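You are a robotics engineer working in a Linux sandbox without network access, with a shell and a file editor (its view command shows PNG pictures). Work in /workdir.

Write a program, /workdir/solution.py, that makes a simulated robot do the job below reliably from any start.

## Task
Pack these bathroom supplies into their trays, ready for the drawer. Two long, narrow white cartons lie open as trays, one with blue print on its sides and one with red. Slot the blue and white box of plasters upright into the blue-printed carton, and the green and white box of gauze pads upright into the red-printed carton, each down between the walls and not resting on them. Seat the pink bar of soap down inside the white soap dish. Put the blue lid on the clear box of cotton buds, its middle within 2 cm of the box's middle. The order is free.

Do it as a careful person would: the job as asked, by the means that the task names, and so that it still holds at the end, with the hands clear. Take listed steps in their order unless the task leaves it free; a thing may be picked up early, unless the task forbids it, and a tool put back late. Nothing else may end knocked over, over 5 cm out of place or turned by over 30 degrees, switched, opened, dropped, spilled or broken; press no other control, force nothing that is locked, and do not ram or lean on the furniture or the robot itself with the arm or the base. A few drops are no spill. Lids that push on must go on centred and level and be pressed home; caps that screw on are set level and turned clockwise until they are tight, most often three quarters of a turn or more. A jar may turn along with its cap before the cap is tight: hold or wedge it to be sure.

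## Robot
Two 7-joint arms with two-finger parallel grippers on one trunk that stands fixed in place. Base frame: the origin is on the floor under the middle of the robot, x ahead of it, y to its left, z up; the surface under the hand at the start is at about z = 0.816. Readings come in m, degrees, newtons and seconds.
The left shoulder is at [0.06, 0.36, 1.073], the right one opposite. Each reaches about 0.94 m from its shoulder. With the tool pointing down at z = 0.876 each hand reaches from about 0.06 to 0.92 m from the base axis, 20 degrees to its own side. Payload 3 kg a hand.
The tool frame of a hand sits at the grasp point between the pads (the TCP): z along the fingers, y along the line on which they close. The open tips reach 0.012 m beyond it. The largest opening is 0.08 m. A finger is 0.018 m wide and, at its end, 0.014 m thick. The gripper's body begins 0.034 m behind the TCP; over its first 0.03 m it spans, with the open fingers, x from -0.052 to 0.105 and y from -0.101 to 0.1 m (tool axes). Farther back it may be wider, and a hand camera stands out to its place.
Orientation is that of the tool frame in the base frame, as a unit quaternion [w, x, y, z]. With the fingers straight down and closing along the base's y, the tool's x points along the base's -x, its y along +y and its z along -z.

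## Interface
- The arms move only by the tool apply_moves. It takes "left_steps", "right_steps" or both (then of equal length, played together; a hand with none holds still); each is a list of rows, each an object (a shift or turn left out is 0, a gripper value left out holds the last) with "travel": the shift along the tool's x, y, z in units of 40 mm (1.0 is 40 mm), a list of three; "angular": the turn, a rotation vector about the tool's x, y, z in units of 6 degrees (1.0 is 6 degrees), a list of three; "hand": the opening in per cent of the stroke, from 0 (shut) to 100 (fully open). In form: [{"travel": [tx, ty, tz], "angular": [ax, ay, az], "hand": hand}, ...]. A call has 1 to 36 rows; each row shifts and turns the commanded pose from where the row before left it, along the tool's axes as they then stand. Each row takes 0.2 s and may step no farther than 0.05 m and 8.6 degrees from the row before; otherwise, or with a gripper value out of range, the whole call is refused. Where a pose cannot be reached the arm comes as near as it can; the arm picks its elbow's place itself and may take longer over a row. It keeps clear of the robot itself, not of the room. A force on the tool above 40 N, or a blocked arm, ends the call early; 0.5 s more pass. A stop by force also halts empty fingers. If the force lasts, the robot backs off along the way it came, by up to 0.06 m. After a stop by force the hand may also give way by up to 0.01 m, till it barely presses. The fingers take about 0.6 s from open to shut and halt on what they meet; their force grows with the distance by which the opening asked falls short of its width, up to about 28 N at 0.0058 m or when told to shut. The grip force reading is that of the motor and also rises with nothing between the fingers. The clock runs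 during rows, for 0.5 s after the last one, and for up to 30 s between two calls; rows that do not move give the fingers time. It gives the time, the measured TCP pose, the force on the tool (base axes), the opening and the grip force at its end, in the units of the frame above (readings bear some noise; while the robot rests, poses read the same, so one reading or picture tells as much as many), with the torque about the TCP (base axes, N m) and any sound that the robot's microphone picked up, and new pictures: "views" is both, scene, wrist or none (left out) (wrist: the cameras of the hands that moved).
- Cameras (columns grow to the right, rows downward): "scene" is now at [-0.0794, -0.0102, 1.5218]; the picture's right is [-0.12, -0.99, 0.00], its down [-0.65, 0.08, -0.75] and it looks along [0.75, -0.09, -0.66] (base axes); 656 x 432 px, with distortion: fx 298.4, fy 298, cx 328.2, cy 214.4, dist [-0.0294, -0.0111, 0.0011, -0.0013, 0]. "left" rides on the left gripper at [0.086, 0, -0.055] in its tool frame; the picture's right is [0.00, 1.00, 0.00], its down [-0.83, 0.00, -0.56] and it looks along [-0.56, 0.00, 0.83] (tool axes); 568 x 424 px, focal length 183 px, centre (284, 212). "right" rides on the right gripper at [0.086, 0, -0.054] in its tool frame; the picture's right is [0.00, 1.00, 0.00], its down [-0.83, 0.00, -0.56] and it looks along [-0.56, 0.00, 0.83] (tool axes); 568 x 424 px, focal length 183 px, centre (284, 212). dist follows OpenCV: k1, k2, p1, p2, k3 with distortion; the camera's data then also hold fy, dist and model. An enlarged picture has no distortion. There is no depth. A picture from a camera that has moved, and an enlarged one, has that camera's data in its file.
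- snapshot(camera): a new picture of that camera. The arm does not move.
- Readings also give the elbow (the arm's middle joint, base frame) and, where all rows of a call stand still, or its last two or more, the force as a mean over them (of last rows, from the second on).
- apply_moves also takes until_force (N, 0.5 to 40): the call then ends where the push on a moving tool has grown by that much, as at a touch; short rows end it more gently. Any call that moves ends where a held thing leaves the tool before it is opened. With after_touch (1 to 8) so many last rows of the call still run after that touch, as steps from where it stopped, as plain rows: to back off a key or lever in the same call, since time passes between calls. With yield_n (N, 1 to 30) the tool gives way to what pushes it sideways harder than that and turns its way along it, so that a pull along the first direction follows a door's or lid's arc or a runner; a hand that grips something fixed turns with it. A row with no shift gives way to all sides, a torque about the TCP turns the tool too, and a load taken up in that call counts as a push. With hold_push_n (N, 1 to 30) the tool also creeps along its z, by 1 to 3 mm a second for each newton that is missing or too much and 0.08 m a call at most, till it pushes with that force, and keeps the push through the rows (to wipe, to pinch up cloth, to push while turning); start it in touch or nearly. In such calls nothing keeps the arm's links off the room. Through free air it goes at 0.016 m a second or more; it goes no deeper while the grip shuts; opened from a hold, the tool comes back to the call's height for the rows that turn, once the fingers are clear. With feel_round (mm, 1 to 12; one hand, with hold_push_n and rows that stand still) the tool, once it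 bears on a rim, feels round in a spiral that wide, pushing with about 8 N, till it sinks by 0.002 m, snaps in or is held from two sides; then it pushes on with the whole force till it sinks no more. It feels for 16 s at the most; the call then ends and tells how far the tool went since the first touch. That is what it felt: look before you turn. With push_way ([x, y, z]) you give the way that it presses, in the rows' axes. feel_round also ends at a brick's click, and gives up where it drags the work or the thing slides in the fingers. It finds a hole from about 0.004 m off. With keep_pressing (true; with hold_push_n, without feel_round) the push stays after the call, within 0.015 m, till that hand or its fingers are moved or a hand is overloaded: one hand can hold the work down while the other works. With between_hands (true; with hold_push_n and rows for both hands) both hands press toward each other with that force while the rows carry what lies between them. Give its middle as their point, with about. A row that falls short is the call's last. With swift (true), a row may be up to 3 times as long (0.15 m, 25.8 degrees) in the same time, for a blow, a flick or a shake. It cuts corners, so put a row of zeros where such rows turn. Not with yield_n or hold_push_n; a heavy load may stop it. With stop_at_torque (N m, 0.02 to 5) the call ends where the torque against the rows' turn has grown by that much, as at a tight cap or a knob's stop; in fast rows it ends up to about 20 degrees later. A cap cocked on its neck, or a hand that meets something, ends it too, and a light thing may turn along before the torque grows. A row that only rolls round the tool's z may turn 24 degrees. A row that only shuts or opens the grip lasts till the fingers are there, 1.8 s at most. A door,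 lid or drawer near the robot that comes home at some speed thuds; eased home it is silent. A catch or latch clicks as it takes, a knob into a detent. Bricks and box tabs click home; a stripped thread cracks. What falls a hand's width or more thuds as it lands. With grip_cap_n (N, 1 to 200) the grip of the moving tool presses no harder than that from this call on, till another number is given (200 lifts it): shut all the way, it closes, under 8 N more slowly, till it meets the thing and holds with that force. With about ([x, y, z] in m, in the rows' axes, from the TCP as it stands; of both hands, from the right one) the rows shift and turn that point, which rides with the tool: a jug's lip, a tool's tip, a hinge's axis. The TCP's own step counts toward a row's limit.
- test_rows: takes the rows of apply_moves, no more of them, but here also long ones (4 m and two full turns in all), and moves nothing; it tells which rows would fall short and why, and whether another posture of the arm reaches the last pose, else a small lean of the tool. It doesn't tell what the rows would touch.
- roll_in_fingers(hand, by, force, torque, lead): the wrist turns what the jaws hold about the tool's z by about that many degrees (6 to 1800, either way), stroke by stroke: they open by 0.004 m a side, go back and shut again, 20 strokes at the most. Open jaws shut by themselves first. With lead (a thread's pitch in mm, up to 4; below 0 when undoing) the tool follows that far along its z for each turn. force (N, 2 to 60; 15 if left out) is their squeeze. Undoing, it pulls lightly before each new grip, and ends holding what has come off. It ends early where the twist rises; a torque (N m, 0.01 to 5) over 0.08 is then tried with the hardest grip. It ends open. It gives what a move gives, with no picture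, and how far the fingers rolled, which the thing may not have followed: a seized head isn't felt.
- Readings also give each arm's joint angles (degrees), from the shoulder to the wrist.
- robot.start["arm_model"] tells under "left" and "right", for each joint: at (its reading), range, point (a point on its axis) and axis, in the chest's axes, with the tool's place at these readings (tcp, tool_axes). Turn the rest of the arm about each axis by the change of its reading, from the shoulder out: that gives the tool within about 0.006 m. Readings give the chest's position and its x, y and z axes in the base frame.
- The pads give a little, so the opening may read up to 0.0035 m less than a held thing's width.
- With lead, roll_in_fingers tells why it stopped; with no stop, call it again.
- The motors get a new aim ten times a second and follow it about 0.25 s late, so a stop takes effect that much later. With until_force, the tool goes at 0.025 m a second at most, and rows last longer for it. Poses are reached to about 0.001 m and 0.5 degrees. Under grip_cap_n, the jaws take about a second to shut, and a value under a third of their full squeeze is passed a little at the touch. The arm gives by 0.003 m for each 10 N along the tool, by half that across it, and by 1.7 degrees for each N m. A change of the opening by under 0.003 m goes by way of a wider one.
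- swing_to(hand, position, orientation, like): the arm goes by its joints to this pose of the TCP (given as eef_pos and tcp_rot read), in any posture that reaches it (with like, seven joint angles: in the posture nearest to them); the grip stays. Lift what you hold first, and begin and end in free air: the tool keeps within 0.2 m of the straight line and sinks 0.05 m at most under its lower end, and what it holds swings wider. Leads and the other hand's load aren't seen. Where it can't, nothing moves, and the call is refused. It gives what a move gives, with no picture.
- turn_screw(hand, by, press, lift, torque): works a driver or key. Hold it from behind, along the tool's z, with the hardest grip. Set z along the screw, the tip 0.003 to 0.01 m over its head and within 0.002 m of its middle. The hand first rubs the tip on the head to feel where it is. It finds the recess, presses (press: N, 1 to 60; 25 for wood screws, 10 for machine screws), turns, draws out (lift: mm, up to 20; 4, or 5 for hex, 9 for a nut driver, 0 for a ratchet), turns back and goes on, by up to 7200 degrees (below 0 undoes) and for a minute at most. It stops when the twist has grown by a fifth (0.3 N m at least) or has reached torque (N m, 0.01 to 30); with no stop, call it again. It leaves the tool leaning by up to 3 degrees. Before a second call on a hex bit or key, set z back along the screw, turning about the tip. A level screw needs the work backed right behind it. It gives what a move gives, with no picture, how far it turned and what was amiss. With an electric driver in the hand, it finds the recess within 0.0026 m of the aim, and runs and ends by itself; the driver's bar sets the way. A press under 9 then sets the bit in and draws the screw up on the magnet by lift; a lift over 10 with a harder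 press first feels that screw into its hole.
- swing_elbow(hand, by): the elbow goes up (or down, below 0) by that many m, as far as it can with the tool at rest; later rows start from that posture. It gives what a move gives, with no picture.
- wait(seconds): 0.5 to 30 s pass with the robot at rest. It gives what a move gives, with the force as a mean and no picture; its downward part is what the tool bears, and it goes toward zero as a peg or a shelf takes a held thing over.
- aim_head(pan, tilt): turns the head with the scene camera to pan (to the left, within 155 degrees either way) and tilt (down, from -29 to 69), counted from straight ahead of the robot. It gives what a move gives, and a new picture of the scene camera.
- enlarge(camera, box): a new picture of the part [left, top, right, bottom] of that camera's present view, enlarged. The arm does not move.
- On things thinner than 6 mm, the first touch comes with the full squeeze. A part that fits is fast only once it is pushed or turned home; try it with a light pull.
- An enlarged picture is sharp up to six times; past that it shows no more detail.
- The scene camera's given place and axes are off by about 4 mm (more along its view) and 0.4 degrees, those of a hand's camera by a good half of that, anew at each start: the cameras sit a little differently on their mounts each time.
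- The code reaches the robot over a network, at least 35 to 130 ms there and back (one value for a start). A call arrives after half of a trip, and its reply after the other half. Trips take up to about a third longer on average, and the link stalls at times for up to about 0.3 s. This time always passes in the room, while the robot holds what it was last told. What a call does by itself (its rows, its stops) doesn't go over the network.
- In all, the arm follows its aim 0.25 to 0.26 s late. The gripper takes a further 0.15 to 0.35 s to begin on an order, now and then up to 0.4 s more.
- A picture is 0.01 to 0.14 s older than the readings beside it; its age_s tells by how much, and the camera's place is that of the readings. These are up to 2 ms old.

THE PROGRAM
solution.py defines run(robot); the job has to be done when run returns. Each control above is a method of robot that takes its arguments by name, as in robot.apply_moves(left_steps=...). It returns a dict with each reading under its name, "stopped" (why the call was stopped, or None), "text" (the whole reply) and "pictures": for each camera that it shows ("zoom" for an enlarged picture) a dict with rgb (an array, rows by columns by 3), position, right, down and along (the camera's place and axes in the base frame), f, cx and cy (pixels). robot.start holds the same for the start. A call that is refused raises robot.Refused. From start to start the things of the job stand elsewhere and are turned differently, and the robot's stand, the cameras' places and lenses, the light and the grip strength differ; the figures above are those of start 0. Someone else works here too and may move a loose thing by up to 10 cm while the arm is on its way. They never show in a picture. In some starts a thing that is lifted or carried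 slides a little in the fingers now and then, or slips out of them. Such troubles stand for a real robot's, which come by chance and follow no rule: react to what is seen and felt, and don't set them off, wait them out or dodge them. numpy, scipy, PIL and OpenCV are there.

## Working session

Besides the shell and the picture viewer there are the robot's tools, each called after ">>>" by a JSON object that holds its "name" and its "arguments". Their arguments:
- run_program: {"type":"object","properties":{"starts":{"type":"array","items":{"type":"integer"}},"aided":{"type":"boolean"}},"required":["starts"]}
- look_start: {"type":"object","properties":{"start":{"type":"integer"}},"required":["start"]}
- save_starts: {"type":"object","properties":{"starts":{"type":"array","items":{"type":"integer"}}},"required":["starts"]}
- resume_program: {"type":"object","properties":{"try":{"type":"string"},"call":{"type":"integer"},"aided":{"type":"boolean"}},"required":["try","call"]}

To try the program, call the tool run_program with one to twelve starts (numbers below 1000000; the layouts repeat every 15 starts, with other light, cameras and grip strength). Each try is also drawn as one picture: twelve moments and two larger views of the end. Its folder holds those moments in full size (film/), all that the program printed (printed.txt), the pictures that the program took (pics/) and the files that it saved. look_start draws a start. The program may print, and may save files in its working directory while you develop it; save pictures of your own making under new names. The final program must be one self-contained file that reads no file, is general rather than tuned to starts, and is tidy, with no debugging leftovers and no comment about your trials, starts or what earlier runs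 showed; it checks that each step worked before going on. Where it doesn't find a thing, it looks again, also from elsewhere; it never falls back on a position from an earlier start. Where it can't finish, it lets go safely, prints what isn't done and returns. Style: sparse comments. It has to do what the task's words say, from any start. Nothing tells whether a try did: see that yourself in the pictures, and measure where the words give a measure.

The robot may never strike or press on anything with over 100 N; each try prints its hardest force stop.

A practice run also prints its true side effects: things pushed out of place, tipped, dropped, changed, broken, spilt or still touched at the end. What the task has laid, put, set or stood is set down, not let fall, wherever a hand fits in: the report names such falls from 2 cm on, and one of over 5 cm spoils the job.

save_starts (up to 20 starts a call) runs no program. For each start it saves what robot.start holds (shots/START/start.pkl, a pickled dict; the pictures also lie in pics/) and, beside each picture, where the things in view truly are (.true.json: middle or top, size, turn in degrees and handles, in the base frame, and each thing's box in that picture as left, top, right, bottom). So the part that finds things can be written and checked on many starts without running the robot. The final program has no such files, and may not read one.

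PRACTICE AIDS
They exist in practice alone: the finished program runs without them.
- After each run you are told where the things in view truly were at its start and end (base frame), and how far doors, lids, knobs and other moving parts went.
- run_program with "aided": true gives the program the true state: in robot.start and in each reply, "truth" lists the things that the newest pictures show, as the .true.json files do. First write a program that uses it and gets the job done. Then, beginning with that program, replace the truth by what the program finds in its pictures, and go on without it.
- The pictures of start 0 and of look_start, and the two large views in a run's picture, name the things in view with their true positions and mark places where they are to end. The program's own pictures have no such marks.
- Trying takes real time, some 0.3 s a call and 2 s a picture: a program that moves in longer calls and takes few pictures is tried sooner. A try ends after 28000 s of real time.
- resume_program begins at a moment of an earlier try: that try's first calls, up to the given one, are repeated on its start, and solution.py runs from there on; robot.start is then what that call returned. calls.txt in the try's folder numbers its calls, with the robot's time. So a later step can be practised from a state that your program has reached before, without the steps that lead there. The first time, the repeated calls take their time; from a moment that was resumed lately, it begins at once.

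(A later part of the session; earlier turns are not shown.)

```bash
cd /workdir && wc -l src/*.py dev/*.py && cat src/a_head.py src/b_arm.py
```

```text
  117 src/a_head.py
  187 src/b_arm.py
  159 src/c_plan.py
  106 src/d_body.py
  121 src/e_view.py
  180 src/f_find.py
   47 dev/base.py
   57 dev/cal.py
   14 dev/data.py
   24 dev/e1.py
   25 dev/e2.py
   59 dev/e3.py
   40 dev/e4.py
   24 dev/f1.py
  194 dev/job1.py
   50 dev/kin.py
   17 dev/lay.py
   27 dev/p1.py
   62 dev/st.py
   25 dev/t1.py
   17 dev/t2.py
   12 dev/t3.py
   18 dev/v1.py
   26 dev/v2.py
   17 dev/v3.py
   23 dev/vis.py
   13 dev/vl.py
   11 dev/vlog.py
   21 dev/x1.py
 1693 total
"""Packs plasters and gauze into their cartons, soap into its dish, and lids the cotton buds."""
import itertools
from collections import namedtuple

import cv2
import numpy as np
from scipy.optimize import least_squares
from scipy.spatial import cKDTree
from scipy.spatial.transform import Rotation

DEG = np.pi / 180
UP = np.array([0.0, 0.0, 1.0])
DOWNWARD = np.diag([1.0, -1.0, -1.0])
STROKE = 0.08
HANDS = ("right", "left")

# Outer sizes in a thing's own axes: x along it, y across it, z up.
SIZE = {name: np.array(size) for name, size in {
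    "plasters": (0.072, 0.026, 0.105), "gauze": (0.072, 0.026, 0.105),
    "lid": (0.097, 0.071, 0.012), "soap": (0.087, 0.057, 0.030),
    "blue carton": (0.185, 0.042, 0.038), "red carton": (0.185, 0.042, 0.038),
    "bud box": (0.088, 0.062, 0.026), "dish": (0.124, 0.089, 0.024)}.items()}
HOME = {"lid": "bud box", "plasters": "blue carton", "gauze": "red carton", "soap": "dish"}
BOXES = ("plasters", "gauze")
CARTONS = ("blue carton", "red carton")
# Height of a packed thing's middle above the counter.
SEATED = {"plasters": 0.0555, "gauze": 0.0555, "lid": 0.024, "soap": 0.024}

Pose = namedtuple("Pose", "p R")


class Setback(Exception):
    """A step did not work; the job is taken up afresh."""


# ---------------------------------------------------------------- geometry

def turn(vec):
    return Rotation.from_rotvec(vec).as_matrix()


def about(axis, angle):
    return turn(np.multiply.outer(angle, np.eye(3)[axis]))


def turn_vector(R):
    return Rotation.from_matrix(R).as_rotvec()


def rotate(R, v):
    return (R @ np.asarray(v, float)[..., None])[..., 0]


def compose(a, b):
    return Pose(a.p + rotate(a.R, b.p), a.R @ b.R)


def inverse(a):
    back = np.swapaxes(a.R, -1, -2)
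    return Pose(-rotate(back, a.p), back)


def place(pose, points):
    return pose.p[..., None, :] + points @ np.swapaxes(pose.R, -1, -2)


def heading(R):
    return np.arctan2(R[..., 1, 0], R[..., 0, 0])


def wrap(angle, period=2 * np.pi):
    return (angle + period / 2) % period - period / 2


def corners(lo, hi):
    return np.array(list(itertools.product(*zip(lo, hi))))


def way_pose(way):
    """A way point is x, y, z, the unwrapped yaw, and the lean about the base's x and y."""
    lean = np.concatenate([way[..., 4:], np.zeros_like(way[..., :1])], -1)
    return Pose(way[..., :3], turn(lean) @ about(2, way[..., 3]) @ DOWNWARD)


def pose_way(pose, near_yaw):
    z = pose.R[..., 2]
    axis = np.cross(-UP, z)
    sine = np.linalg.norm(axis, axis=-1, keepdims=True)
    lean = axis / np.maximum(sine, 1e-9) * np.arctan2(sine, -z[..., 2:])
    yaw = near_yaw + wrap(heading(turn(-lean) @ pose.R) - near_yaw)
    return np.concatenate([pose.p, yaw[..., None], lean[..., :2]], -1)


def raised(way, by):
    way = way.copy()
    way[..., 2] += by
    return way


def evolve(cost, lo, hi, rng, size=400, rounds=6, seed=None):
    """Evolutionary search for the vector of least cost within bounds."""
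    lo, hi = np.array(lo, float), np.array(hi, float)
    genes = rng.uniform(lo, hi, (2 * size, len(lo)))
    genes[::2] = np.where(rng.random(genes[::2].shape) < 0.4, (lo + hi) / 2, genes[::2])
    if seed is not None:
        genes[0] = seed
    costs = cost(genes)
    for k in range(rounds):
        keep = np.argsort(costs)[:max(6, size // (8 + 6 * k))]
        genes, costs = genes[keep], costs[keep]
        young = genes[rng.integers(len(genes), size=size)]
        spread = (hi - lo) * 0.25 * rng.random((size, 1)) * (rng.random(young.shape) < 0.5)
        young = np.clip(young + rng.normal(size=young.shape) * spread, lo, hi)
        genes, costs = np.r_[genes, young], np.r_[costs, cost(young)]
    return genes[costs.argmin()], costs.min()


# ---------------------------------------------------------------- arm and room

def hand_balls():
    """Balls (x, y, z, radius) that cover the gripper's body and cameras, in tool axes."""
    balls = [(0, y, -0.051, 0.019) for y in np.linspace(-0.085, 0.085, 9)]
    balls += [(0, y, z, 0.027) for y in np.linspace(-0.078, 0.078, 6) for z in (-0.075, -0.1)]
    balls += [(0, y, -0.138, 0.032) for y in (-0.06, 0.06)]
    balls += [(-0.038, 0, -0.056, 0.02), (-0.038, 0, -0.075, 0.02), (0.089, 0, -0.063, 0.023),
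              (0.055, 0, -0.082, 0.014), (0, 0, -0.13, 0.046), (0, 0, -0.17, 0.047)]
    return np.array(balls)


def finger_balls(width):
    return np.array([(0, s * (width / 2 + out), z, 0.01) for s in (-1, 1)
                     for out, z in ((0.007, 0.003), (0.015, -0.018))])


def thing_balls(name, pose):
    radius = min(SIZE[name].min() / 2, 0.013)
    axes = [np.linspace(-h, h, int(np.ceil(2 * h / 0.028)) + 1) for h in SIZE[name] / 2 - radius]
    points = place(pose, np.array(list(itertools.product(*axes))))
    return np.concatenate([points, np.full_like(points[..., :1], radius + 0.002)], -1)


class Arm:
    """Kinematics of one arm, for many postures at once."""

    def __init__(self, hand, start):
        model = start["arm_model"][hand]
        chest = Pose(np.array(start["chest position"]), np.array(start["chest axes"]).T)
        self.hand = hand
        self.side = 1 if hand == "left" else -1
        self.zero = np.radians(model["at"])
        self.lo, self.hi = np.radians(model["range"]).T
        self.points = place(chest, np.array(model["point"]))
        axes = rotate(chest.R, model["axis"])
        self.axes = axes / np.linalg.norm(axes, axis=1, keepdims=True)
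        self.skews = np.array([np.cross(np.eye(3), a) for a in self.axes])
        self.tool = compose(chest, Pose(model["tcp"], turn(turn_vector(np.array(model["tool_axes"]).T))))
        self.shoulder, elbow, wrist = self.points[[0, 3, 5]]
        fore = self.axes[4] * np.sign(self.axes[4] @ (wrist - elbow))
        inward, z = -self.side * self.axes[5], self.tool.R[:, 2]
        hub = wrist + (self.tool.p - wrist) - z * (z @ (self.tool.p - wrist))
        forearm = [(0.38, 0, 0.06), (0.33, 0, 0.06), (0.28, 0, 0.06), (0.23, 0, 0.06), (0.185, 0.03, 0.055),
                   (0.15, 0.06, 0.045), (0.11, 0.08, 0.042), (0.07, 0.088, 0.04), (0.035, 0.088, 0.042),
                   (0, 0.083, 0.05), (0, 0.04, 0.055), (0, 0, 0.053)]
        self.links = {
            3: np.array([(*elbow + self.axes[3] * t, 0.07) for t in (-0.055, 0.055)]),
            4: np.array([(*wrist - fore * t + inward * u, r) for t, u, r in forearm]),
            5: np.array([(*hub + z * t, 0.047) for t in (-0.04, -0.01, 0.02)] + [(*(hub + wrist) / 2, 0.052)]),
            6: np.c_[place(self.tool, hand_balls()[:, :3]), hand_balls()[:, 3]]}
        self.radii = np.concatenate([b[:, 3] for b in self.links.values()])

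    def frames(self, q):
        sin, cos = np.sin(q - self.zero), np.cos(q - self.zero)
        out = [Pose(np.zeros(3), np.eye(3))]
        for j, (K, point) in enumerate(zip(self.skews, self.points)):
            R = np.eye(3) + sin[:, j, None, None] * K + (1 - cos[:, j, None, None]) * (K @ K)
            out.append(compose(out[-1], Pose(point - R @ point, R)))
        return out[1:]

    def balls(self, frames):
        return np.concatenate([place(frames[j], b[:, :3]) for j, b in self.links.items()], 1)

    def step(self, q, frames, goal):
        """The smallest joint step toward a tool pose, as the arm's own control takes it."""
        tool = compose(frames[6], self.tool)
        axes = np.stack([f.R @ a for f, a in zip(frames, self.axes)], 1)
        points = np.stack([f.R @ p + f.p for f, p in zip(frames, self.points)], 1)
        J = np.concatenate([np.cross(axes, tool.p[:, None] - points), 0.3 * axes], 2)
        D = goal.R @ np.swapaxes(tool.R, 1, 2)
        twist = np.stack([D[:, 2, 1] - D[:, 1, 2], D[:, 0, 2] - D[:, 2, 0], D[:, 1, 0] - D[:, 0, 1]], 1)
        sine = np.linalg.norm(twist, axis=1, keepdims=True) + 1e-12
        twist *= np.arctan2(sine, np.trace(D, axis1=1, axis2=2)[:, None] - 1) / sine
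        miss = np.concatenate([goal.p - tool.p, 0.3 * twist], 1)
        dq = rotate(J, np.linalg.solve(np.swapaxes(J, 1, 2) @ J + 1e-4 * np.eye(6), miss[..., None])[..., 0])
        dq /= np.maximum(1, np.abs(dq).max(1, keepdims=True) / 0.35)
        return np.clip(q + dq, self.lo, self.hi), np.linalg.norm(miss, axis=1)

    def solve(self, goal, swivel):
        reach = goal.p - self.shoulder
        q = np.tile(np.radians([0, 15, 0, 95, 0, 70, -45]), (len(reach), 1))
        q[:, 0] = -self.side * np.arctan2(reach[:, 1], reach[:, 0]) - 0.8 * swivel
        q[:, 2] = swivel
        x = compose(self.frames(q)[6], self.tool).R
        q[:, 6] += self.side * wrap(heading(goal.R) - heading(x))
        for _ in range(16):
            q, miss = self.step(q, self.frames(q), goal)
        return q, miss

    def strain(self, q):
        """Grows as a joint nears its stop or the elbow straightens; over 1 is too near."""
        room = np.minimum(q - self.lo, self.hi - q).min(1)
        return np.maximum(0, np.maximum((13 * DEG - room) / (8 * DEG), (52 * DEG - q[:, 3]) / (14 * DEG)))


class Field:
    """Distances to the nearest obstacle, on a grid."""

    def __init__(self, origin, cell, values):
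        self.origin, self.cell, self.values = np.asarray(origin), cell, values

    def __call__(self, points):
        index = ((points - self.origin) / self.cell + 0.5).astype(np.int32)
        return self.values.ravel()[np.ravel_multi_index(np.moveaxis(index, -1, 0), self.values.shape, "clip")]


def clutter_field(cloud, solids, table):
    """Everything seen is taken to stand solid on the counter."""
    origin, cell = np.array([0.05, -0.85, table]), 0.005
    tops = np.zeros((230, 310), np.float32)
    i, j = np.clip(np.round((cloud - origin)[:, :2] / cell).astype(int), 0, np.array(tops.shape) - 1).T
    np.maximum.at(tops, (i, j), cloud[:, 2] - table)
    for points in solids:
        outline = cv2.convexHull(np.round((points - origin)[:, 1::-1] / cell * 16).astype(np.int32))
        tops = np.maximum(tops, cv2.fillConvexPoly(tops * 0, outline, points[:, 2].max() - table, shift=4))
    layers = [cv2.distanceTransform((tops < max(k - 0.5, 1.6) * cell).astype(np.uint8), cv2.DIST_L2, 5)
              for k in range(76)]
    flat = np.minimum(np.stack(layers, 2), 24) ** 2
    full = flat.copy()
    for k in range(1, 24):
        np.minimum(full[..., k:], flat[..., :-k] + k * k, out=full[..., k:])
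    return Field(origin, cell, np.sqrt(full) * cell)


def bulk_field(balls, radii, columns, wall, table):
    """The other arm, both arms' columns, the wall, and the space where things may hang on it."""
    origin, cell = np.array([-0.3, -0.9, table]), 0.015
    x, y, z = np.meshgrid(*[o + cell * np.arange(n, dtype=np.float32) for o, n in zip(origin, (100, 120, 52))],
                          indexing="ij", sparse=True)
    hung = np.hypot(np.maximum(wall - 0.17 - x, 0), np.maximum(table + 0.37 - z, 0))
    values = np.minimum(hung, wall - x) + 0 * y
    for c in columns:
        values = np.minimum(values, np.sqrt((x - c[0]) ** 2 + (y - c[1]) ** 2 + np.maximum(z - c[2], 0) ** 2) - 0.09)
    for c, r in zip(balls, radii):
        values = np.minimum(values, np.sqrt((x - c[0]) ** 2 + (y - c[1]) ** 2 + (z - c[2]) ** 2) - r - 0.01)
    return Field(origin, cell, values)


class Rehearsal:
    """Plays many paths through on the arm's model, and keeps the worst of each."""

    def __init__(self, arm, q, table, bulk):
        self.arm, self.q, self.table, self.bulk = arm, q, table, bulk
        self.gap, self.grip_gap = np.ones(len(q)), np.ones(len(q))
        self.strain, self.miss, self.toll = np.zeros((3, len(q)))

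    def note(self, frames, clutter, extra=None):
        balls = self.arm.balls(frames)
        gaps = np.minimum(np.minimum(clutter(balls), self.bulk(balls)), balls[..., 2] - self.table + 0.012)
        gap = (gaps - self.arm.radii).min(1)
        self.gap = np.minimum(self.gap, gap)
        if extra is not None:
            points = place(compose(frames[6], self.arm.tool), extra[..., :3])
            self.grip_gap = np.minimum(self.grip_gap, (clutter(points) - extra[..., 3]).min(1))
        return np.maximum(1 - gap / 0.04, 0) ** 2

    def follow(self, a, b, clutter, extra=None):
        span = np.maximum(np.linalg.norm((b - a)[..., :3], axis=-1) / 0.02,
                          np.linalg.norm((b - a)[..., 3:], axis=-1) / (8 * DEG))
        count = int(np.clip(np.ceil(np.percentile(span, 80)), 2, 30))
        frames, toll = self.arm.frames(self.q), 0
        for t in np.arange(1, count + 1) / count:
            goal = way_pose(a + (b - a) * t)
            self.q, _ = self.arm.step(self.q, frames, goal)
            frames = self.arm.frames(self.q)
            toll = np.maximum(toll, self.note(frames, clutter, extra))
            self.strain = np.maximum(self.strain, self.arm.strain(self.q))
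        self.q, _ = self.arm.step(self.q, frames, goal)
        self.miss = np.maximum(self.miss, self.arm.step(self.q, self.arm.frames(self.q), goal)[1])
        self.toll += toll + 0.012 * span + 0.1 * np.maximum(span - 1.5 * count, 0)

    def swing(self, q, clutter):
        for t in np.linspace(0.1, 1, 10):
            self.note(self.arm.frames(self.q + (q - self.q) * t), clutter, finger_balls(STROKE))
        self.toll += 0.1 * np.linalg.norm(q - self.q, axis=1)
        self.q = q

    def cost(self):
        return (self.toll + 12 * np.maximum(1 - self.gap / 0.03, 0) ** 2
                + 2 * np.maximum(1 - self.grip_gap / 0.016, 0) ** 2
                + 2 * self.strain ** 2 + 30 * np.maximum(self.strain - 1, 0) + 1000 * self.miss)

    def sound(self):
        return bool(self.gap[0] > 0.003 and self.grip_gap[0] > -0.008 and self.strain[0] < 1.3 and self.miss[0] < 0.002)
```

```bash
cd /workdir && cat src/c_plan.py src/d_body.py
```

```text
# ---------------------------------------------------------------- planning

# Per thing: opening on the way in, hover height over the grasp and over the seat, bounds of the
# hand's pitch, roll, shift and skew at the grasp, and of the thing's tilt and slide in its seat.
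Style = namedtuple("Style", "opening hover drop pitch roll shift skew tilt slide")
STYLE = {"plasters": Style(0.056, 0.055, 0.053, 20 * DEG, 0, 0, 0, 0, 0.03),
         "gauze": Style(0.056, 0.055, 0.053, 20 * DEG, 0, 0, 0, 0, 0.03),
         "lid": Style(0.08, 0.06, 0.035, 20 * DEG, 0, 0, 0, 0, 0),
         "soap": Style(0.078, 0.06, 0.055, 45 * DEG, 10 * DEG, 0.012, 22 * DEG, 24 * DEG, 0)}
HIGH = 0.3


class Planner:
    """Chooses grasp, posture and path for taking one thing to its seat with one arm."""

    def __init__(self, arm, name, rooms, table, rng):
        self.arm, self.name, self.table, self.rng = arm, name, table, rng
        self.clutter, self.at_thing, self.at_home, self.bulk = rooms
        self.style = s = STYLE[name]
        self.pick_bounds = np.array([1, s.pitch, s.roll, s.shift, s.skew, 1.1, 0.1, 0.1])
        self.carry_bounds = np.array([2.49, s.slide, s.tilt, s.tilt / 2, 1, 0.12, 0.12, 1, 0.5, 0.3, 0.3])
        self.leave_bounds = np.array([0.12, 0.12, 1, 0.5, 0.3, 0.3, 0.1, 0.1])

    def rehearsal(self, q, count):
        return Rehearsal(self.arm, np.tile(q, (count, 1)), self.table, self.bulk)

    def grasp(self, thing, genes):
        """The tool's pose at the grasp, and the thing's pose in the closed hand."""
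        flip, pitch, roll, shift, skew = genes.T[:5]
        level = about(2, heading(thing.R) + np.pi * (flip > 0)) @ DOWNWARD @ about(1, pitch)
        p = thing.p + np.multiply.outer(shift, thing.R[:, 0])
        if self.name in BOXES:
            p[..., 2] += SIZE[self.name][2] / 2 - 0.021
        else:
            tips = 0.012 * np.cos(pitch) + 0.009 * np.abs(np.sin(pitch)) + 0.05 * np.abs(np.sin(roll))
            p[..., 2] = self.table + np.maximum(tips + 0.0015, 0.021 * (self.name == "soap"))
        return Pose(p, about(2, skew) @ level @ about(0, roll)), compose(inverse(Pose(p, level)), thing)

    def seat(self, home, held, genes, near_yaw):
        """The way point at which the held thing rests in its seat."""
        turns, slide, roll, pitch = genes.T[:4]
        hand_yaw = pose_way(Pose(held.p, np.swapaxes(held.R, -1, -2)), 0).T[3]
        yaw = near_yaw + wrap(heading(home.R) + hand_yaw - near_yaw, np.pi) + np.pi * np.round(turns)
        p = home.p + np.multiply.outer(slide, home.R[:, 0])
        p[..., 2] = self.table + SEATED[self.name] + 0.008 * (self.name == "soap") + 0.035 * np.hypot(roll, pitch)
        R = about(2, yaw - hand_yaw) @ about(0, roll) @ about(1, pitch)
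        return pose_way(compose(Pose(p, R), inverse(held)), yaw)

    def overhead(self, way, shift):
        """A free pose high over a way point, drawn in toward the shoulder."""
        high = way.copy()
        reach = way[:, :2] - self.arm.shoulder[:2]
        far = np.linalg.norm(reach, axis=1, keepdims=True)
        high[:, :2] = self.arm.shoulder[:2] + reach * np.clip(far, 0.36, 0.56) / far + shift
        high[:, 2] = self.table + HIGH
        high[:, 4:] *= 0.5
        return high

    def pick(self, q, thing, genes):
        tool, held = self.grasp(thing, genes)
        grasp = pose_way(tool, 0)
        hover = raised(grasp, self.style.hover)
        entry = self.overhead(hover, genes[:, 6:8])
        over = raised(hover + 0.35 * (entry - hover) * [1, 1, 0, 0, 1, 1], 0.6 * (entry - hover)[:, 2])
        run, fingers = self.rehearsal(q, len(genes)), finger_balls(self.style.opening)
        start = run.q
        run.q, run.miss = self.arm.solve(tool, genes[:, 5])
        q_grasp = run.q
        run.note(self.arm.frames(run.q), self.at_thing, fingers)
        run.follow(grasp, hover, self.at_thing, fingers)
        run.follow(hover, over, self.at_thing, fingers)
        run.follow(over, entry, self.clutter, fingers)
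        q_entry = run.q
        run.swing(start, self.clutter)
        run.q = q_grasp
        pitch, roll, shift, skew, swivel = genes.T[1:6]
        run.toll += ((pitch / self.style.pitch) ** 2 * (1 if self.name == "soap" else 4) + (roll / (6 * DEG)) ** 2
                     + (shift / 0.015) ** 2 + (skew / (12 * DEG)) ** 2 + 0.5 * swivel ** 2)
        return run, held, q_entry, [entry, over, hover, grasp]

    def carry(self, run, start, held, home, genes):
        seat = self.seat(home, held, genes, start[..., 3])
        hover = raised(seat, self.style.drop)
        lift = start + 0 * seat
        lift[:, 2] = np.maximum(lift[:, 2], hover[:, 2]) + 0.2 * np.maximum(genes[:, 4], 0)
        via = (lift + hover) / 2
        via[:, :2] += genes[:, 5:7]
        via[:, 2] = lift[:, 2] + 0.1 * np.maximum(genes[:, 7], 0)
        via[:, 3] += genes[:, 8] * (hover - lift)[:, 3]
        via[:, 4:] += genes[:, 9:11]
        over = raised(hover, np.maximum(lift[:, 2] - hover[:, 2] - 0.02, 0))
        fingers = finger_balls(SIZE[self.name][1])
        load = thing_balls(self.name, held)
        load = np.concatenate([load, np.broadcast_to(fingers, load.shape[:-2] + fingers.shape)], -2)
        run.follow(start + 0 * seat, lift, self.at_thing)
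        for a, b in ((lift, via), (via, over), (over, hover)):
            run.follow(a, b, self.at_thing, load)
        run.follow(hover, seat, self.at_home, fingers)
        slide, roll, pitch = genes.T[1:4]
        run.toll += ((slide / 0.04) ** 2 + (roll ** 2 + 2 * pitch ** 2) / (12 * DEG) ** 2
                     + 8 * (via[:, 2] - hover[:, 2]))
        return [lift, via, over, hover, seat]

    def plan_job(self, q, thing, home, effort):
        split = len(self.pick_bounds)

        def play(genes):
            run, held, q_entry, path = self.pick(q, thing, genes[:, :split])
            self.carry(run, path[-1], held, home, genes[:, split:])
            return run, q_entry, path

        bounds = np.r_[self.pick_bounds, self.carry_bounds]
        genes, cost = evolve(lambda g: play(g)[0].cost(), -bounds, bounds, self.rng, 150 * effort, 3 + 2 * effort)
        run, q_entry, path = play(genes[None])
        self.pick_genes, self.carry_genes = genes[:split], genes[split:]
        self.q_entry, self.approach = q_entry[0], [w[0] for w in path]
        self.run = run
        return cost if run.sound() else np.inf

    def plan_carry(self, q, start, held, home):
        def play(genes):
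            run = self.rehearsal(q, len(genes))
            return run, self.carry(run, start, held, home, genes)

        self.carry_genes, _ = evolve(lambda g: play(g)[0].cost(), -self.carry_bounds, self.carry_bounds,
                                     self.rng, 250, 5, self.carry_genes)
        run, path = play(self.carry_genes[None])
        self.run = run
        return [w[0] for w in path] if run.sound() else None

    def plan_hook(self, q, start, held, seat):
        """The lid fits snugly: hook one corner over the box, draw the box into it, then level the lid."""
        signs = corners((-1, -1, 1), (1, 1, 1))[::2]
        corner, tilt = signs * [0.044, 0.031, -0.006], signs[:, [1, 0, 2]] * [-7 * DEG, 6 * DEG, 0]
        run, path = self.rehearsal(q, len(signs)), [np.tile(start, (len(signs), 1))]
        for out, up, share in ((0.005, 0.016, 1), (0.005, 0.0035, 1), (-0.003, 0.0035, 1), (-0.002, 0.0035, 0)):
            R = turn(tilt * share)
            lid = compose(compose(way_pose(seat), held), Pose(corner + signs * [out, out, up] - rotate(R, corner), R))
            path.append(pose_way(compose(lid, inverse(held)), seat[3]))
            run.follow(path[-2], path[-1], self.at_home, finger_balls(SIZE["lid"][1]))
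        return [ways[run.cost().argmin()] for ways in path[1:]]

    def plan_leave(self, q, start, width):
        def play(genes):
            run, here = self.rehearsal(q, len(genes)), np.tile(start, (len(genes), 1))
            high = self.overhead(here, genes[:, 6:])
            via = (here + high) / 2
            via[:, :2] += genes[:, :2]
            via[:, 2] += genes[:, 2] * (high - here)[:, 2] / 2
            via[:, 3:] += genes[:, 3:6]
            run.follow(here, via, self.clutter, finger_balls(width))
            run.follow(via, high, self.clutter, finger_balls(width))
            return run, [via, high]

        genes, _ = evolve(lambda g: play(g)[0].cost(), -self.leave_bounds, self.leave_bounds, self.rng, 200, 4)
        self.run, path = play(genes[None])
        return [w[0] for w in path]


# ---------------------------------------------------------------- controls

class Body:
    """The robot's controls, with the latest readings."""

    def __init__(self, robot):
        self.robot, self.state = robot, dict(robot.start)
        self.arms = {hand: Arm(hand, robot.start) for hand in HANDS}
        self.lenses = {camera: View(picture) for camera, picture in robot.start["pictures"].items()}
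        self.mounts = {hand: compose(inverse(self.pose(hand)), self.lenses[hand].pose) for hand in HANDS}
        self.fixes = {camera: np.zeros(6) for camera in self.lenses}

    def call(self, control, **arguments):
        try:
            reply = getattr(self.robot, control)(**arguments)
        except self.robot.Refused as refusal:
            raise Setback(f"{control} was refused: {refusal}") from refusal
        self.state.update(reply)
        return reply

    def pose(self, hand):
        w, x, y, z = self.state[hand + "_tcp_rot"]
        return Pose(np.array(self.state[hand + "_eef_pos"]), Rotation.from_quat([x, y, z, w]).as_matrix())

    def way(self, hand, near_yaw=np.pi):
        return pose_way(self.pose(hand), near_yaw)

    def joints(self, hand):
        return np.radians(self.state[hand + "_joint angles"])

    def width(self, hand):
        return self.state[hand + "_grip_width"]

    def track(self, hand, ways, pace):
        points = [self.way(hand, ways[0][3])]
        for way in ways:
            gap = way - points[-1]
            count = int(np.ceil(max(np.linalg.norm(gap[:3]) / pace, np.linalg.norm(gap[3:]) / (7 * DEG), 1)))
            points += list(points[-1] + np.outer(np.arange(1, count + 1) / count, gap))
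        return points[1:]

    def rows(self, hand, points):
        poses = way_pose(np.array([self.way(hand, points[0][3]), *points]))
        steps = compose(inverse(Pose(poses.p[:-1], poses.R[:-1])), Pose(poses.p[1:], poses.R[1:]))
        return [{"travel": (p / 0.04).tolist(), "angular": (w / (6 * DEG)).tolist()}
                for p, w in zip(steps.p, turn_vector(steps.R))]

    def play(self, paths, pace=0.035, **options):
        """Moves hands through their way points; tells why the move stopped, if it did."""
        tracks = {hand: self.track(hand, ways, pace) for hand, ways in paths.items()}
        count = max(map(len, tracks.values())) + 2
        for first in range(0, count, 36):
            steps = {hand + "_steps": self.rows(hand, (points + points[-1:] * count)[first:min(first + 36, count)])
                     for hand, points in tracks.items()}
            stopped = self.call("apply_moves", **steps, **options)["stopped"]
            if stopped:
                return stopped
        return None

    def confirm(self, hand, way, stopped):
        miss = compose(inverse(way_pose(way)), self.pose(hand))
        if stopped or np.linalg.norm(miss.p) > 0.008 or np.linalg.norm(turn_vector(miss.R)) > 3 * DEG:
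            raise Setback(f"the {hand} hand did not arrive ({stopped or 'out of reach'})")

    def go(self, hand, *ways, **options):
        self.confirm(hand, ways[-1], self.play({hand: ways}, **options))

    def go_both(self, paths):
        stopped = self.play(paths)
        for hand, ways in paths.items():
            self.confirm(hand, ways[-1], stopped)

    def feel(self, hand, way, force, pace=0.004):
        """Moves gently toward a way point; true if it met something."""
        return bool(self.play({hand: [way]}, pace, until_force=force))

    def swing(self, hand, way, q):
        pose = way_pose(way)
        reply = self.call("swing_to", hand=hand, position=pose.p.tolist(), like=np.degrees(q).tolist(),
                          orientation=np.roll(Rotation.from_matrix(pose.R).as_quat(), 1).tolist())
        self.confirm(hand, way, reply["stopped"])

    def grip(self, hand, width, force=20):
        rows = [{"hand": float(np.clip(100 * width / STROKE, 0, 100))}, {}, {}, {}]
        self.call("apply_moves", **{hand + "_steps": rows}, grip_cap_n=force)

    def aim_head(self, pan, tilt):
        self.lenses["scene"] = View(self.call("aim_head", pan=pan, tilt=tilt)["pictures"]["scene"])

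    def picture(self, camera, points=None):
        """A new picture; enlarged round the given points, if any."""
        if points is None:
            return self.call("snapshot", camera=camera)["pictures"][camera]
        lens = self.lenses[camera]
        if camera in HANDS:
            lens.pose = compose(self.pose(camera), self.mounts[camera])
        frame = np.array(lens.rgb.shape[1::-1])
        pixels = np.clip(lens.project(points), 0, frame)
        size = frame * max(np.max(np.ptp(pixels, axis=0) / frame), 1 / 6)
        corner = np.clip((pixels.min(0) + pixels.max(0) - size) / 2, 0, frame - size)
        box = [int(round(v)) for v in (*corner, *corner + size)]
        return self.call("enlarge", camera=camera, box=box)["pictures"]["zoom"]

    def view(self, camera, points=None):
        return View(self.picture(camera, points), self.fixes[camera])
```

```bash
cd /workdir && cat src/e_view.py src/f_find.py
```

```text
# ---------------------------------------------------------------- cameras

def blur(image, sigma):
    return cv2.GaussianBlur(image, (0, 0), sigma)


def grid(lo, hi, z, cell):
    x, y = np.meshgrid(np.arange(lo[0], hi[0], cell), np.arange(lo[1], hi[1], cell), indexing="ij")
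    return np.stack([x, y, np.full_like(x, z)], -1)


def hand_hulls(width):
    """Convex pieces of the gripper that its own camera sees, in tool axes."""
    tip = corners((-0.011, width / 2 - 0.002, -0.009), (0.011, width / 2 + 0.016, 0.014))
    root = corners((-0.013, width / 2 + 0.004, -0.04), (0.013, width / 2 + 0.03, -0.024))
    fingers = [piece * [1, side, 1] for side in (-1, 1) for piece in (tip, np.r_[tip[::2], root])]
    return [corners((-0.03, -0.2, -0.06), (0.02, 0.2, -0.033))] + fingers


class View:
    """A picture with its camera, corrected for how that sits on its mount."""

    def __init__(self, picture, fix=np.zeros(6)):
        axes = np.stack([picture["right"], picture["down"], picture["along"]], 1)
        self.pose = compose(Pose(np.array(picture["position"]), axes), Pose(fix[:3], turn(fix[3:])))
        self.f, self.centre = picture["f"], np.array([picture["cx"], picture["cy"]]) - 0.5
        self.rgb = picture["rgb"]
        self.seen = np.ones(self.rgb.shape[:2], np.uint8)

    def project(self, points):
        local = (points - self.pose.p) @ self.pose.R
        return local[..., :2] / np.maximum(local[..., 2:], 1e-3) * self.f + self.centre

    def rays(self, pixels):
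        flat = (pixels - self.centre) / self.f
        return np.concatenate([flat, np.ones_like(flat[..., :1])], -1) @ self.pose.R.T

    def hit(self, pixels, z):
        rays = self.rays(pixels)
        return self.pose.p + rays * (z - self.pose.p[2]) / rays[..., 2:]

    def sample(self, image, points):
        return cv2.remap(image, self.project(points).astype(np.float32), None, cv2.INTER_LINEAR,
                         borderValue=(np.nan,) * 4)

    def hide(self, hulls):
        for points in hulls:
            cv2.fillConvexPoly(self.seen, cv2.convexHull(np.clip(self.project(points), -2e4, 2e4).astype(np.int32)), 0)
        return self


def match_grain(a, b, reach, half=24):
    """Where patches of one plan view of the counter lie in another, in cells."""
    found, wide = [], half + reach
    for r, c in itertools.product(range(wide, len(a) - wide, 30), repeat=2):
        patch, area = a[r - half:r + half + 1, c - half:c + half + 1], b[r - wide:r + wide + 1, c - wide:c + wide + 1]
        if np.isnan(patch).any() or np.isnan(area).any() or (np.abs(patch) > 0.029).mean() > 0.03:
            continue
        score = cv2.matchTemplate(area, patch, cv2.TM_CCOEFF_NORMED)
        i, j = np.unravel_index(score.argmax(), score.shape)
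        if score[i, j] > 0.5 and 0 < min(i, j) and max(i, j) < 2 * reach:
            lo, hi = score[[i - 1, i], [j, j - 1]], score[[i + 1, i], [j, j + 1]]
            peak = [i, j] + (lo - hi) / (2 * (lo + hi - 2 * score[i, j]))
            found.append([(r, c), peak + (r - reach, c - reach)])
    return np.array(found).reshape(-1, 2, 2)


def calibrate(pictures, spot):
    """A hand camera's offset on its mount and the counter's height, from the counter's grain."""
    state, cell = np.r_[np.zeros(6), spot[2]], 0.0005
    for reach in (26, 5):
        views = [View(picture, state[:6]) for picture in pictures]
        ground = grid(spot - 0.13, spot + 0.13, state[6], cell)
        plans = [view.sample(np.log(view.rgb.mean(2, np.float32) + 4), ground) for view in views]
        plans = [np.clip(blur(plan, 1.2) - blur(plan, 4), -0.03, 0.03) for plan in plans]
        pairs = []
        for i, j in itertools.combinations(range(len(views)), 2):
            points = ground[0, 0] + match_grain(plans[i], plans[j], reach) @ np.eye(2, 3) * cell
            pairs.append((i, j, views[i].project(points[:, 0]), views[j].project(points[:, 1])))

        def gaps(x):
            fixed = [View(picture, x[:6]) for picture in pictures]
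            return np.concatenate([fixed[i].hit(a, x[6]) - fixed[j].hit(b, x[6]) for i, j, a, b in pairs])[:, :2]

        for scale in (0.002, 0.0003):
            state = least_squares(lambda x: np.r_[gaps(x).ravel(), 0.02 * x[:6]], state,
                                  loss="cauchy", f_scale=scale, x_scale=0.001).x
    return state[:6], state[6], np.sum(np.linalg.norm(gaps(state), axis=1) < 0.0006)


def stereo(middle, others):
    """Points on the edges in a picture, by a depth sweep against two pairs of its neighbours."""
    def texture(view):
        image = np.sqrt(view.rgb.astype(np.float32))
        image = blur(image / np.median(image[:250]), 0.7)
        grey = image.mean(2)
        return np.dstack([cv2.Sobel(grey, -1, 1, 0) / 4, cv2.Sobel(grey, -1, 0, 1) / 4,
                          (image[..., 0] - image[..., 1]) / 2, (grey - blur(grey, 6)) / 2])

    own, theirs = texture(middle), [texture(view) for view in others]
    for image in theirs:
        image[middle.seen == 0] = 9
    K = np.array([[middle.f, 0, middle.centre[0]], [0, middle.f, middle.centre[1]], [0, 0, 1]])
    nearness = np.arange(1.1, 9.5, 0.07)
    costs = np.empty((len(nearness), *middle.seen.shape), np.float32)
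    for k, near in enumerate(nearness):
        each = []
        for view, image in zip(others, theirs):
            H = K @ view.pose.R.T @ (middle.pose.R + np.outer(middle.pose.p - view.pose.p, UP * near)) @ np.linalg.inv(K)
            warped = cv2.warpPerspective(image, H, own.shape[1::-1], flags=cv2.INTER_LINEAR | cv2.WARP_INVERSE_MAP,
                                         borderValue=(9,) * 4)
            each.append(cv2.blur(np.minimum(cv2.transform(cv2.absdiff(warped, own), np.ones((1, 4))), 0.15), (5, 5)))
        costs[k] = np.minimum(*each[:2]) + np.minimum(*each[2:]) + 0.25 * sum(each)
    k, best = costs.argmin(0), costs.min(0)
    rival = np.where(np.abs(np.arange(len(nearness))[:, None, None] - k) > 5, costs, 9).min(0)
    y, x = np.nonzero((cv2.erode(middle.seen, np.ones((7, 7))) > 0) & (np.hypot(own[..., 0], own[..., 1]) > 0.012)
                      & (best < 0.7 * rival) & (rival - best > 0.012) & (k > 0) & (k < len(nearness) - 1))
    a, b, c = (costs[k[y, x] + d, y, x] for d in (-1, 0, 1))
    depth = 1 / (nearness[k[y, x]] + 0.07 * (a - c) / (2 * (a + c - 2 * b) + 1e-9))
    return middle.pose.p + middle.rays(np.c_[x, y]) * depth[:, None]

# ---------------------------------------------------------------- finding things

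# A mark is a run of edge points with outward normals. Just inside it (by `inner` at most) the picture's
# log colour should exceed that just outside (by `outer` at most) along the direction `colour`.
Mark = namedtuple("Mark", "points normals inner outer colour")
Fit = namedtuple("Fit", "pose score share")
LIGHT = np.ones(3) / 3
PINK, BLUE, GREEN = np.array([1, -1, 0.0]), np.array([-1, 0, 1.0]), np.array([0, 1, -1.0])


def spaced(polygon, count, axis):
    """Even points round a convex polygon, with outward normals square to the axis."""
    sides = np.roll(polygon, -1, 0) - polygon
    lengths = np.linalg.norm(sides, axis=1)
    at = (np.arange(count) + 0.5) / count * lengths.sum()
    k = np.searchsorted(np.cumsum(lengths), at)
    points = polygon[k] + sides[k] * (1 - (np.cumsum(lengths)[k] - at) / lengths[k])[:, None]
    normals = np.cross(sides[k], axis(points))
    normals *= np.sign(np.sum(normals * (points - polygon.mean(0)), 1, keepdims=True))
    return points, normals / np.linalg.norm(normals, axis=1, keepdims=True)


def rim(length, width, radius, z, count):
    angle = (np.arange(24) + 0.5) * np.pi / 12
    out = np.c_[np.cos(angle), np.sin(angle)]
    ring = np.sign(out) * [length / 2 - radius, width / 2 - radius] + radius * out
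    return spaced(np.c_[ring, np.full(len(ring), z)], count, lambda points: UP)


def edge(a, b, normal, count):
    return np.linspace(a, b, count), np.tile(normal, (count, 1))


def stripes(at, half_length, half_width, z, count):
    """Both edges of bars that run along x."""
    edges = [edge((-half_length, y + side * half_width, z), (half_length, y + side * half_width, z), (0, side, 0), count)
             for y in at for side in (-1, 1)]
    return [np.concatenate(part) for part in zip(*edges)]


def box_marks(ink):
    top, ink = SIZE["gauze"][2] / 2, 6 * ink - LIGHT
    return [Mark(*edge((-0.027, -0.0093, top), (0.027, -0.0093, top), (0, 1, 0), 24), 0.0012, 0.0025, ink),
            Mark(*edge((-0.019, -0.0037, top), (0.019, -0.0037, top), (0, -1, 0), 12), 0.003, 0.003, ink),
            Mark(*edge((-0.035, -0.006, top), (-0.035, 0.007, top), (-1, 0, 0), 8), 0.005, 0.005, 8 * LIGHT),
            Mark(*edge((0.035, -0.006, top), (0.035, 0.007, top), (1, 0, 0), 8), 0.005, 0.005, 8 * LIGHT),
            Mark(*edge((-0.028, 0.012, top), (0.028, 0.012, top), (0, 1, 0), 10), 0.0012, 0.005, 8 * LIGHT)]


def soap_shape():
    around, over = np.meshgrid(np.linspace(0, 2 * np.pi, 64, endpoint=False), np.linspace(-1.5, 1.5, 21))
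    unit = np.stack([np.cos(around) * np.cos(over), np.sin(around) * np.cos(over), np.sin(over)], -1).reshape(-1, 3)
    return unit / np.linalg.norm(unit, 3.4, axis=1, keepdims=True) * SIZE["soap"] / 2


CARTON_MARKS = [Mark(*rim(0.174, 0.0315, 0.004, 0.019, 80), 0.004, 0.004, -3 * LIGHT)]
MARKS = {
    "plasters": box_marks(-GREEN), "gauze": box_marks(GREEN), "lid": [], "soap": [],
    "blue carton": CARTON_MARKS, "red carton": CARTON_MARKS,
    "bud box": [Mark(*stripes((np.arange(8) - 3.5) * 0.0064, 0.03, 0.0013, -0.0065, 4), 0.0013, 0.002, 8 * LIGHT)],
    "dish": [Mark(*rim(0.124, 0.089, 0.025, 0.0115, 64), 0.0012, 0.003, 8 * LIGHT),
             Mark(rim(0.119, 0.084, 0.0225, 0.0115, 48)[0], -rim(0.119, 0.084, 0.0225, 0.0115, 48)[1], 0.0012, 0.003, 12 * LIGHT)]}
# Convex shapes whose outline stands out by its colour.
SHAPES = {"lid": (corners(-SIZE["lid"] / 2, SIZE["lid"] / 2), 7 * BLUE), "soap": (soap_shape(), 4 * PINK),
          "bud box": (corners((-0.0432, -0.0305, -0.013), (0.0432, 0.0305, 0.013)), -25 * LIGHT)}


def outline(name, pose, margin=0.0):
    half = SIZE[name] / 2 + [margin, margin, 0]
    return place(pose, corners(-half, half))


def probes(name, pose, view, gap):
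    """Pairs of points inside and outside the thing's edges, in its own axes, and their colours."""
    marks = MARKS[name]
    if name in SHAPES:
        shape, colour = SHAPES[name]
        eye = compose(inverse(pose), view.pose).p
        hull = cv2.convexHull(view.project(place(pose, shape)).astype(np.float32), returnPoints=False)[:, 0]
        marks = marks + [Mark(*spaced(shape[hull], 64, lambda points: points - eye), gap, gap, colour)]
    return [np.concatenate(part) for part in zip(*[
        (m.points - m.normals * min(gap, m.inner), m.points + m.normals * min(gap, m.outer),
         np.tile(m.colour, (len(m.points), 1))) for m in marks])]


def log_colour(view, point, sigma):
    """The picture in log colour, blurred by a length at the given point; nan where it is hidden."""
    pixels = sigma * view.f / max((point - view.pose.p) @ view.pose.R[:, 2], 0.03)
    image = np.log(blur(view.rgb.astype(np.float32), max(pixels, 0.6)) + 6)
    image[view.seen == 0] = np.nan
    return image


def saturate(x):
    return x / np.sqrt(1 + x * x)


def nudged(pose, steps):
    """Shifts and turns in the thing's own axes."""
    return compose(pose, Pose(steps[..., :3], turn(steps[..., 3:])))


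def refine(name, pose, view, freedom, rng):
    """Fits a thing's edges to a picture, within the given shifts and turns of a first guess."""
    freedom = np.array(freedom, float)
    for gap, scale in ((0.003, 1), (0.0015, 0.3), (0.0007, 0.12)):
        inside, outside, colours = probes(name, pose, view, gap)
        image = log_colour(view, pose.p, min(gap / 2, 0.0008))

        def responses(poses):
            contrast = view.sample(image, place(poses, inside)) - view.sample(image, place(poses, outside))
            return saturate(np.einsum("kpc,pc->kp", contrast, colours))

        steps, _ = evolve(lambda s: -np.nan_to_num(responses(nudged(pose, s)), nan=0.25).mean(1),
                          -freedom * scale, freedom * scale, rng, 400 if scale == 1 else 120, 6)
        pose = nudged(pose, steps)
    return judge(name, pose, view)


def judge(name, pose, view):
    inside, outside, colours = probes(name, pose, view, 0.0018)
    image = log_colour(view, pose.p, 0.0006)
    contrast = view.sample(image, place(pose, inside)[None]) - view.sample(image, place(pose, outside)[None])
    response = saturate(np.sum(contrast[0] * colours, 1))
    seen = np.isfinite(response)
    return Fit(pose, response[seen].sum() / max(seen.sum(), 8), seen.mean())


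def sweep(name, view, middle, reach, count, cell=0.002):
    """The likeliest level poses of a thing within reach of a point, at that point's height."""
    pad = int(np.hypot(*SIZE[name][:2]) / 2 / cell) + 12
    level = middle[2] + probes(name, Pose(middle, np.eye(3)), view, 0.003)[0][:, 2].mean()
    ground = grid(middle - reach - pad * cell, middle + reach + pad * cell, level, cell)
    plan = view.sample(log_colour(view, middle, 0.0008), ground)
    rows, columns = np.array(ground.shape[:2]) - 2 * pad
    yaws = np.arange(0, 360 if name in BOXES else 180, 5) * DEG
    scores, layers = np.zeros((len(yaws), rows, columns), np.float32), {}
    for score, yaw in zip(scores, yaws):
        pose = Pose(middle, about(2, yaw))
        inside, outside, colours = probes(name, pose, view, 0.003)
        cells = [np.clip(np.round((view.hit(view.project(place(pose, points)), level) - middle)[:, :2] / cell), -pad, pad)
                 .astype(int) + pad for points in (inside, outside)]
        for (i, j), (k, m), colour in zip(*cells, colours):
            if tuple(colour) not in layers:
                layers[tuple(colour)] = plan @ colour.astype(np.float32)
            layer = layers[tuple(colour)]
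            contrast = saturate(layer[i:i + rows, j:j + columns] - layer[k:k + rows, m:m + columns])
            score += cv2.patchNaNs(contrast, 0.1)
    best, found = scores.max(0), []
    for _ in range(count):
        i, j = np.unravel_index(best.argmax(), best.shape)
        found.append(Pose(np.r_[ground[i + pad, j + pad, :2], middle[2]], about(2, yaws[scores[:, i, j].argmax()])))
        cv2.circle(best, (int(j), int(i)), int(0.015 / cell), -1e3, -1)
    return found


def level_freedom(shift, yaw):
    return shift, shift, 0, 0, 0, yaw * DEG


def search(name, view, middle, reach, rng, count=3):
    fits = [refine(name, pose, view, level_freedom(0.004, 5), rng) for pose in sweep(name, view, middle, reach, count)]
    return sorted(fits, key=lambda fit: -fit.score * min(fit.share / 0.6, 1))


def print_hues(pose, view):
    """How much redder (or, below 0, bluer) than the card each spot on a carton's visible walls is."""
    image, hues = log_colour(view, pose.p, 0.0004), [np.zeros(1)]
    eye = compose(inverse(pose), view.pose).p
    for along, out in ((0, 1), (1, 0)):
        half = np.array([0.089, 0.02, 0.013])
        if abs(eye[out]) - half[out] > 0.25 * eye[2]:
            wall = np.zeros((int(half[along] * 3400), 48, 3))
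            wall[..., along] = np.linspace(-0.85, 0.85, len(wall))[:, None] * half[along]
            wall[..., out], wall[..., 2] = np.sign(eye[out]) * half[out], np.linspace(-half[2], half[2], 48)
            hue = -view.sample(image, place(pose, wall)) @ BLUE
            hue = hue[np.isfinite(hue)]
            if len(hue):
                hues.append(hue - np.median(hue))
    return np.concatenate(hues)
```

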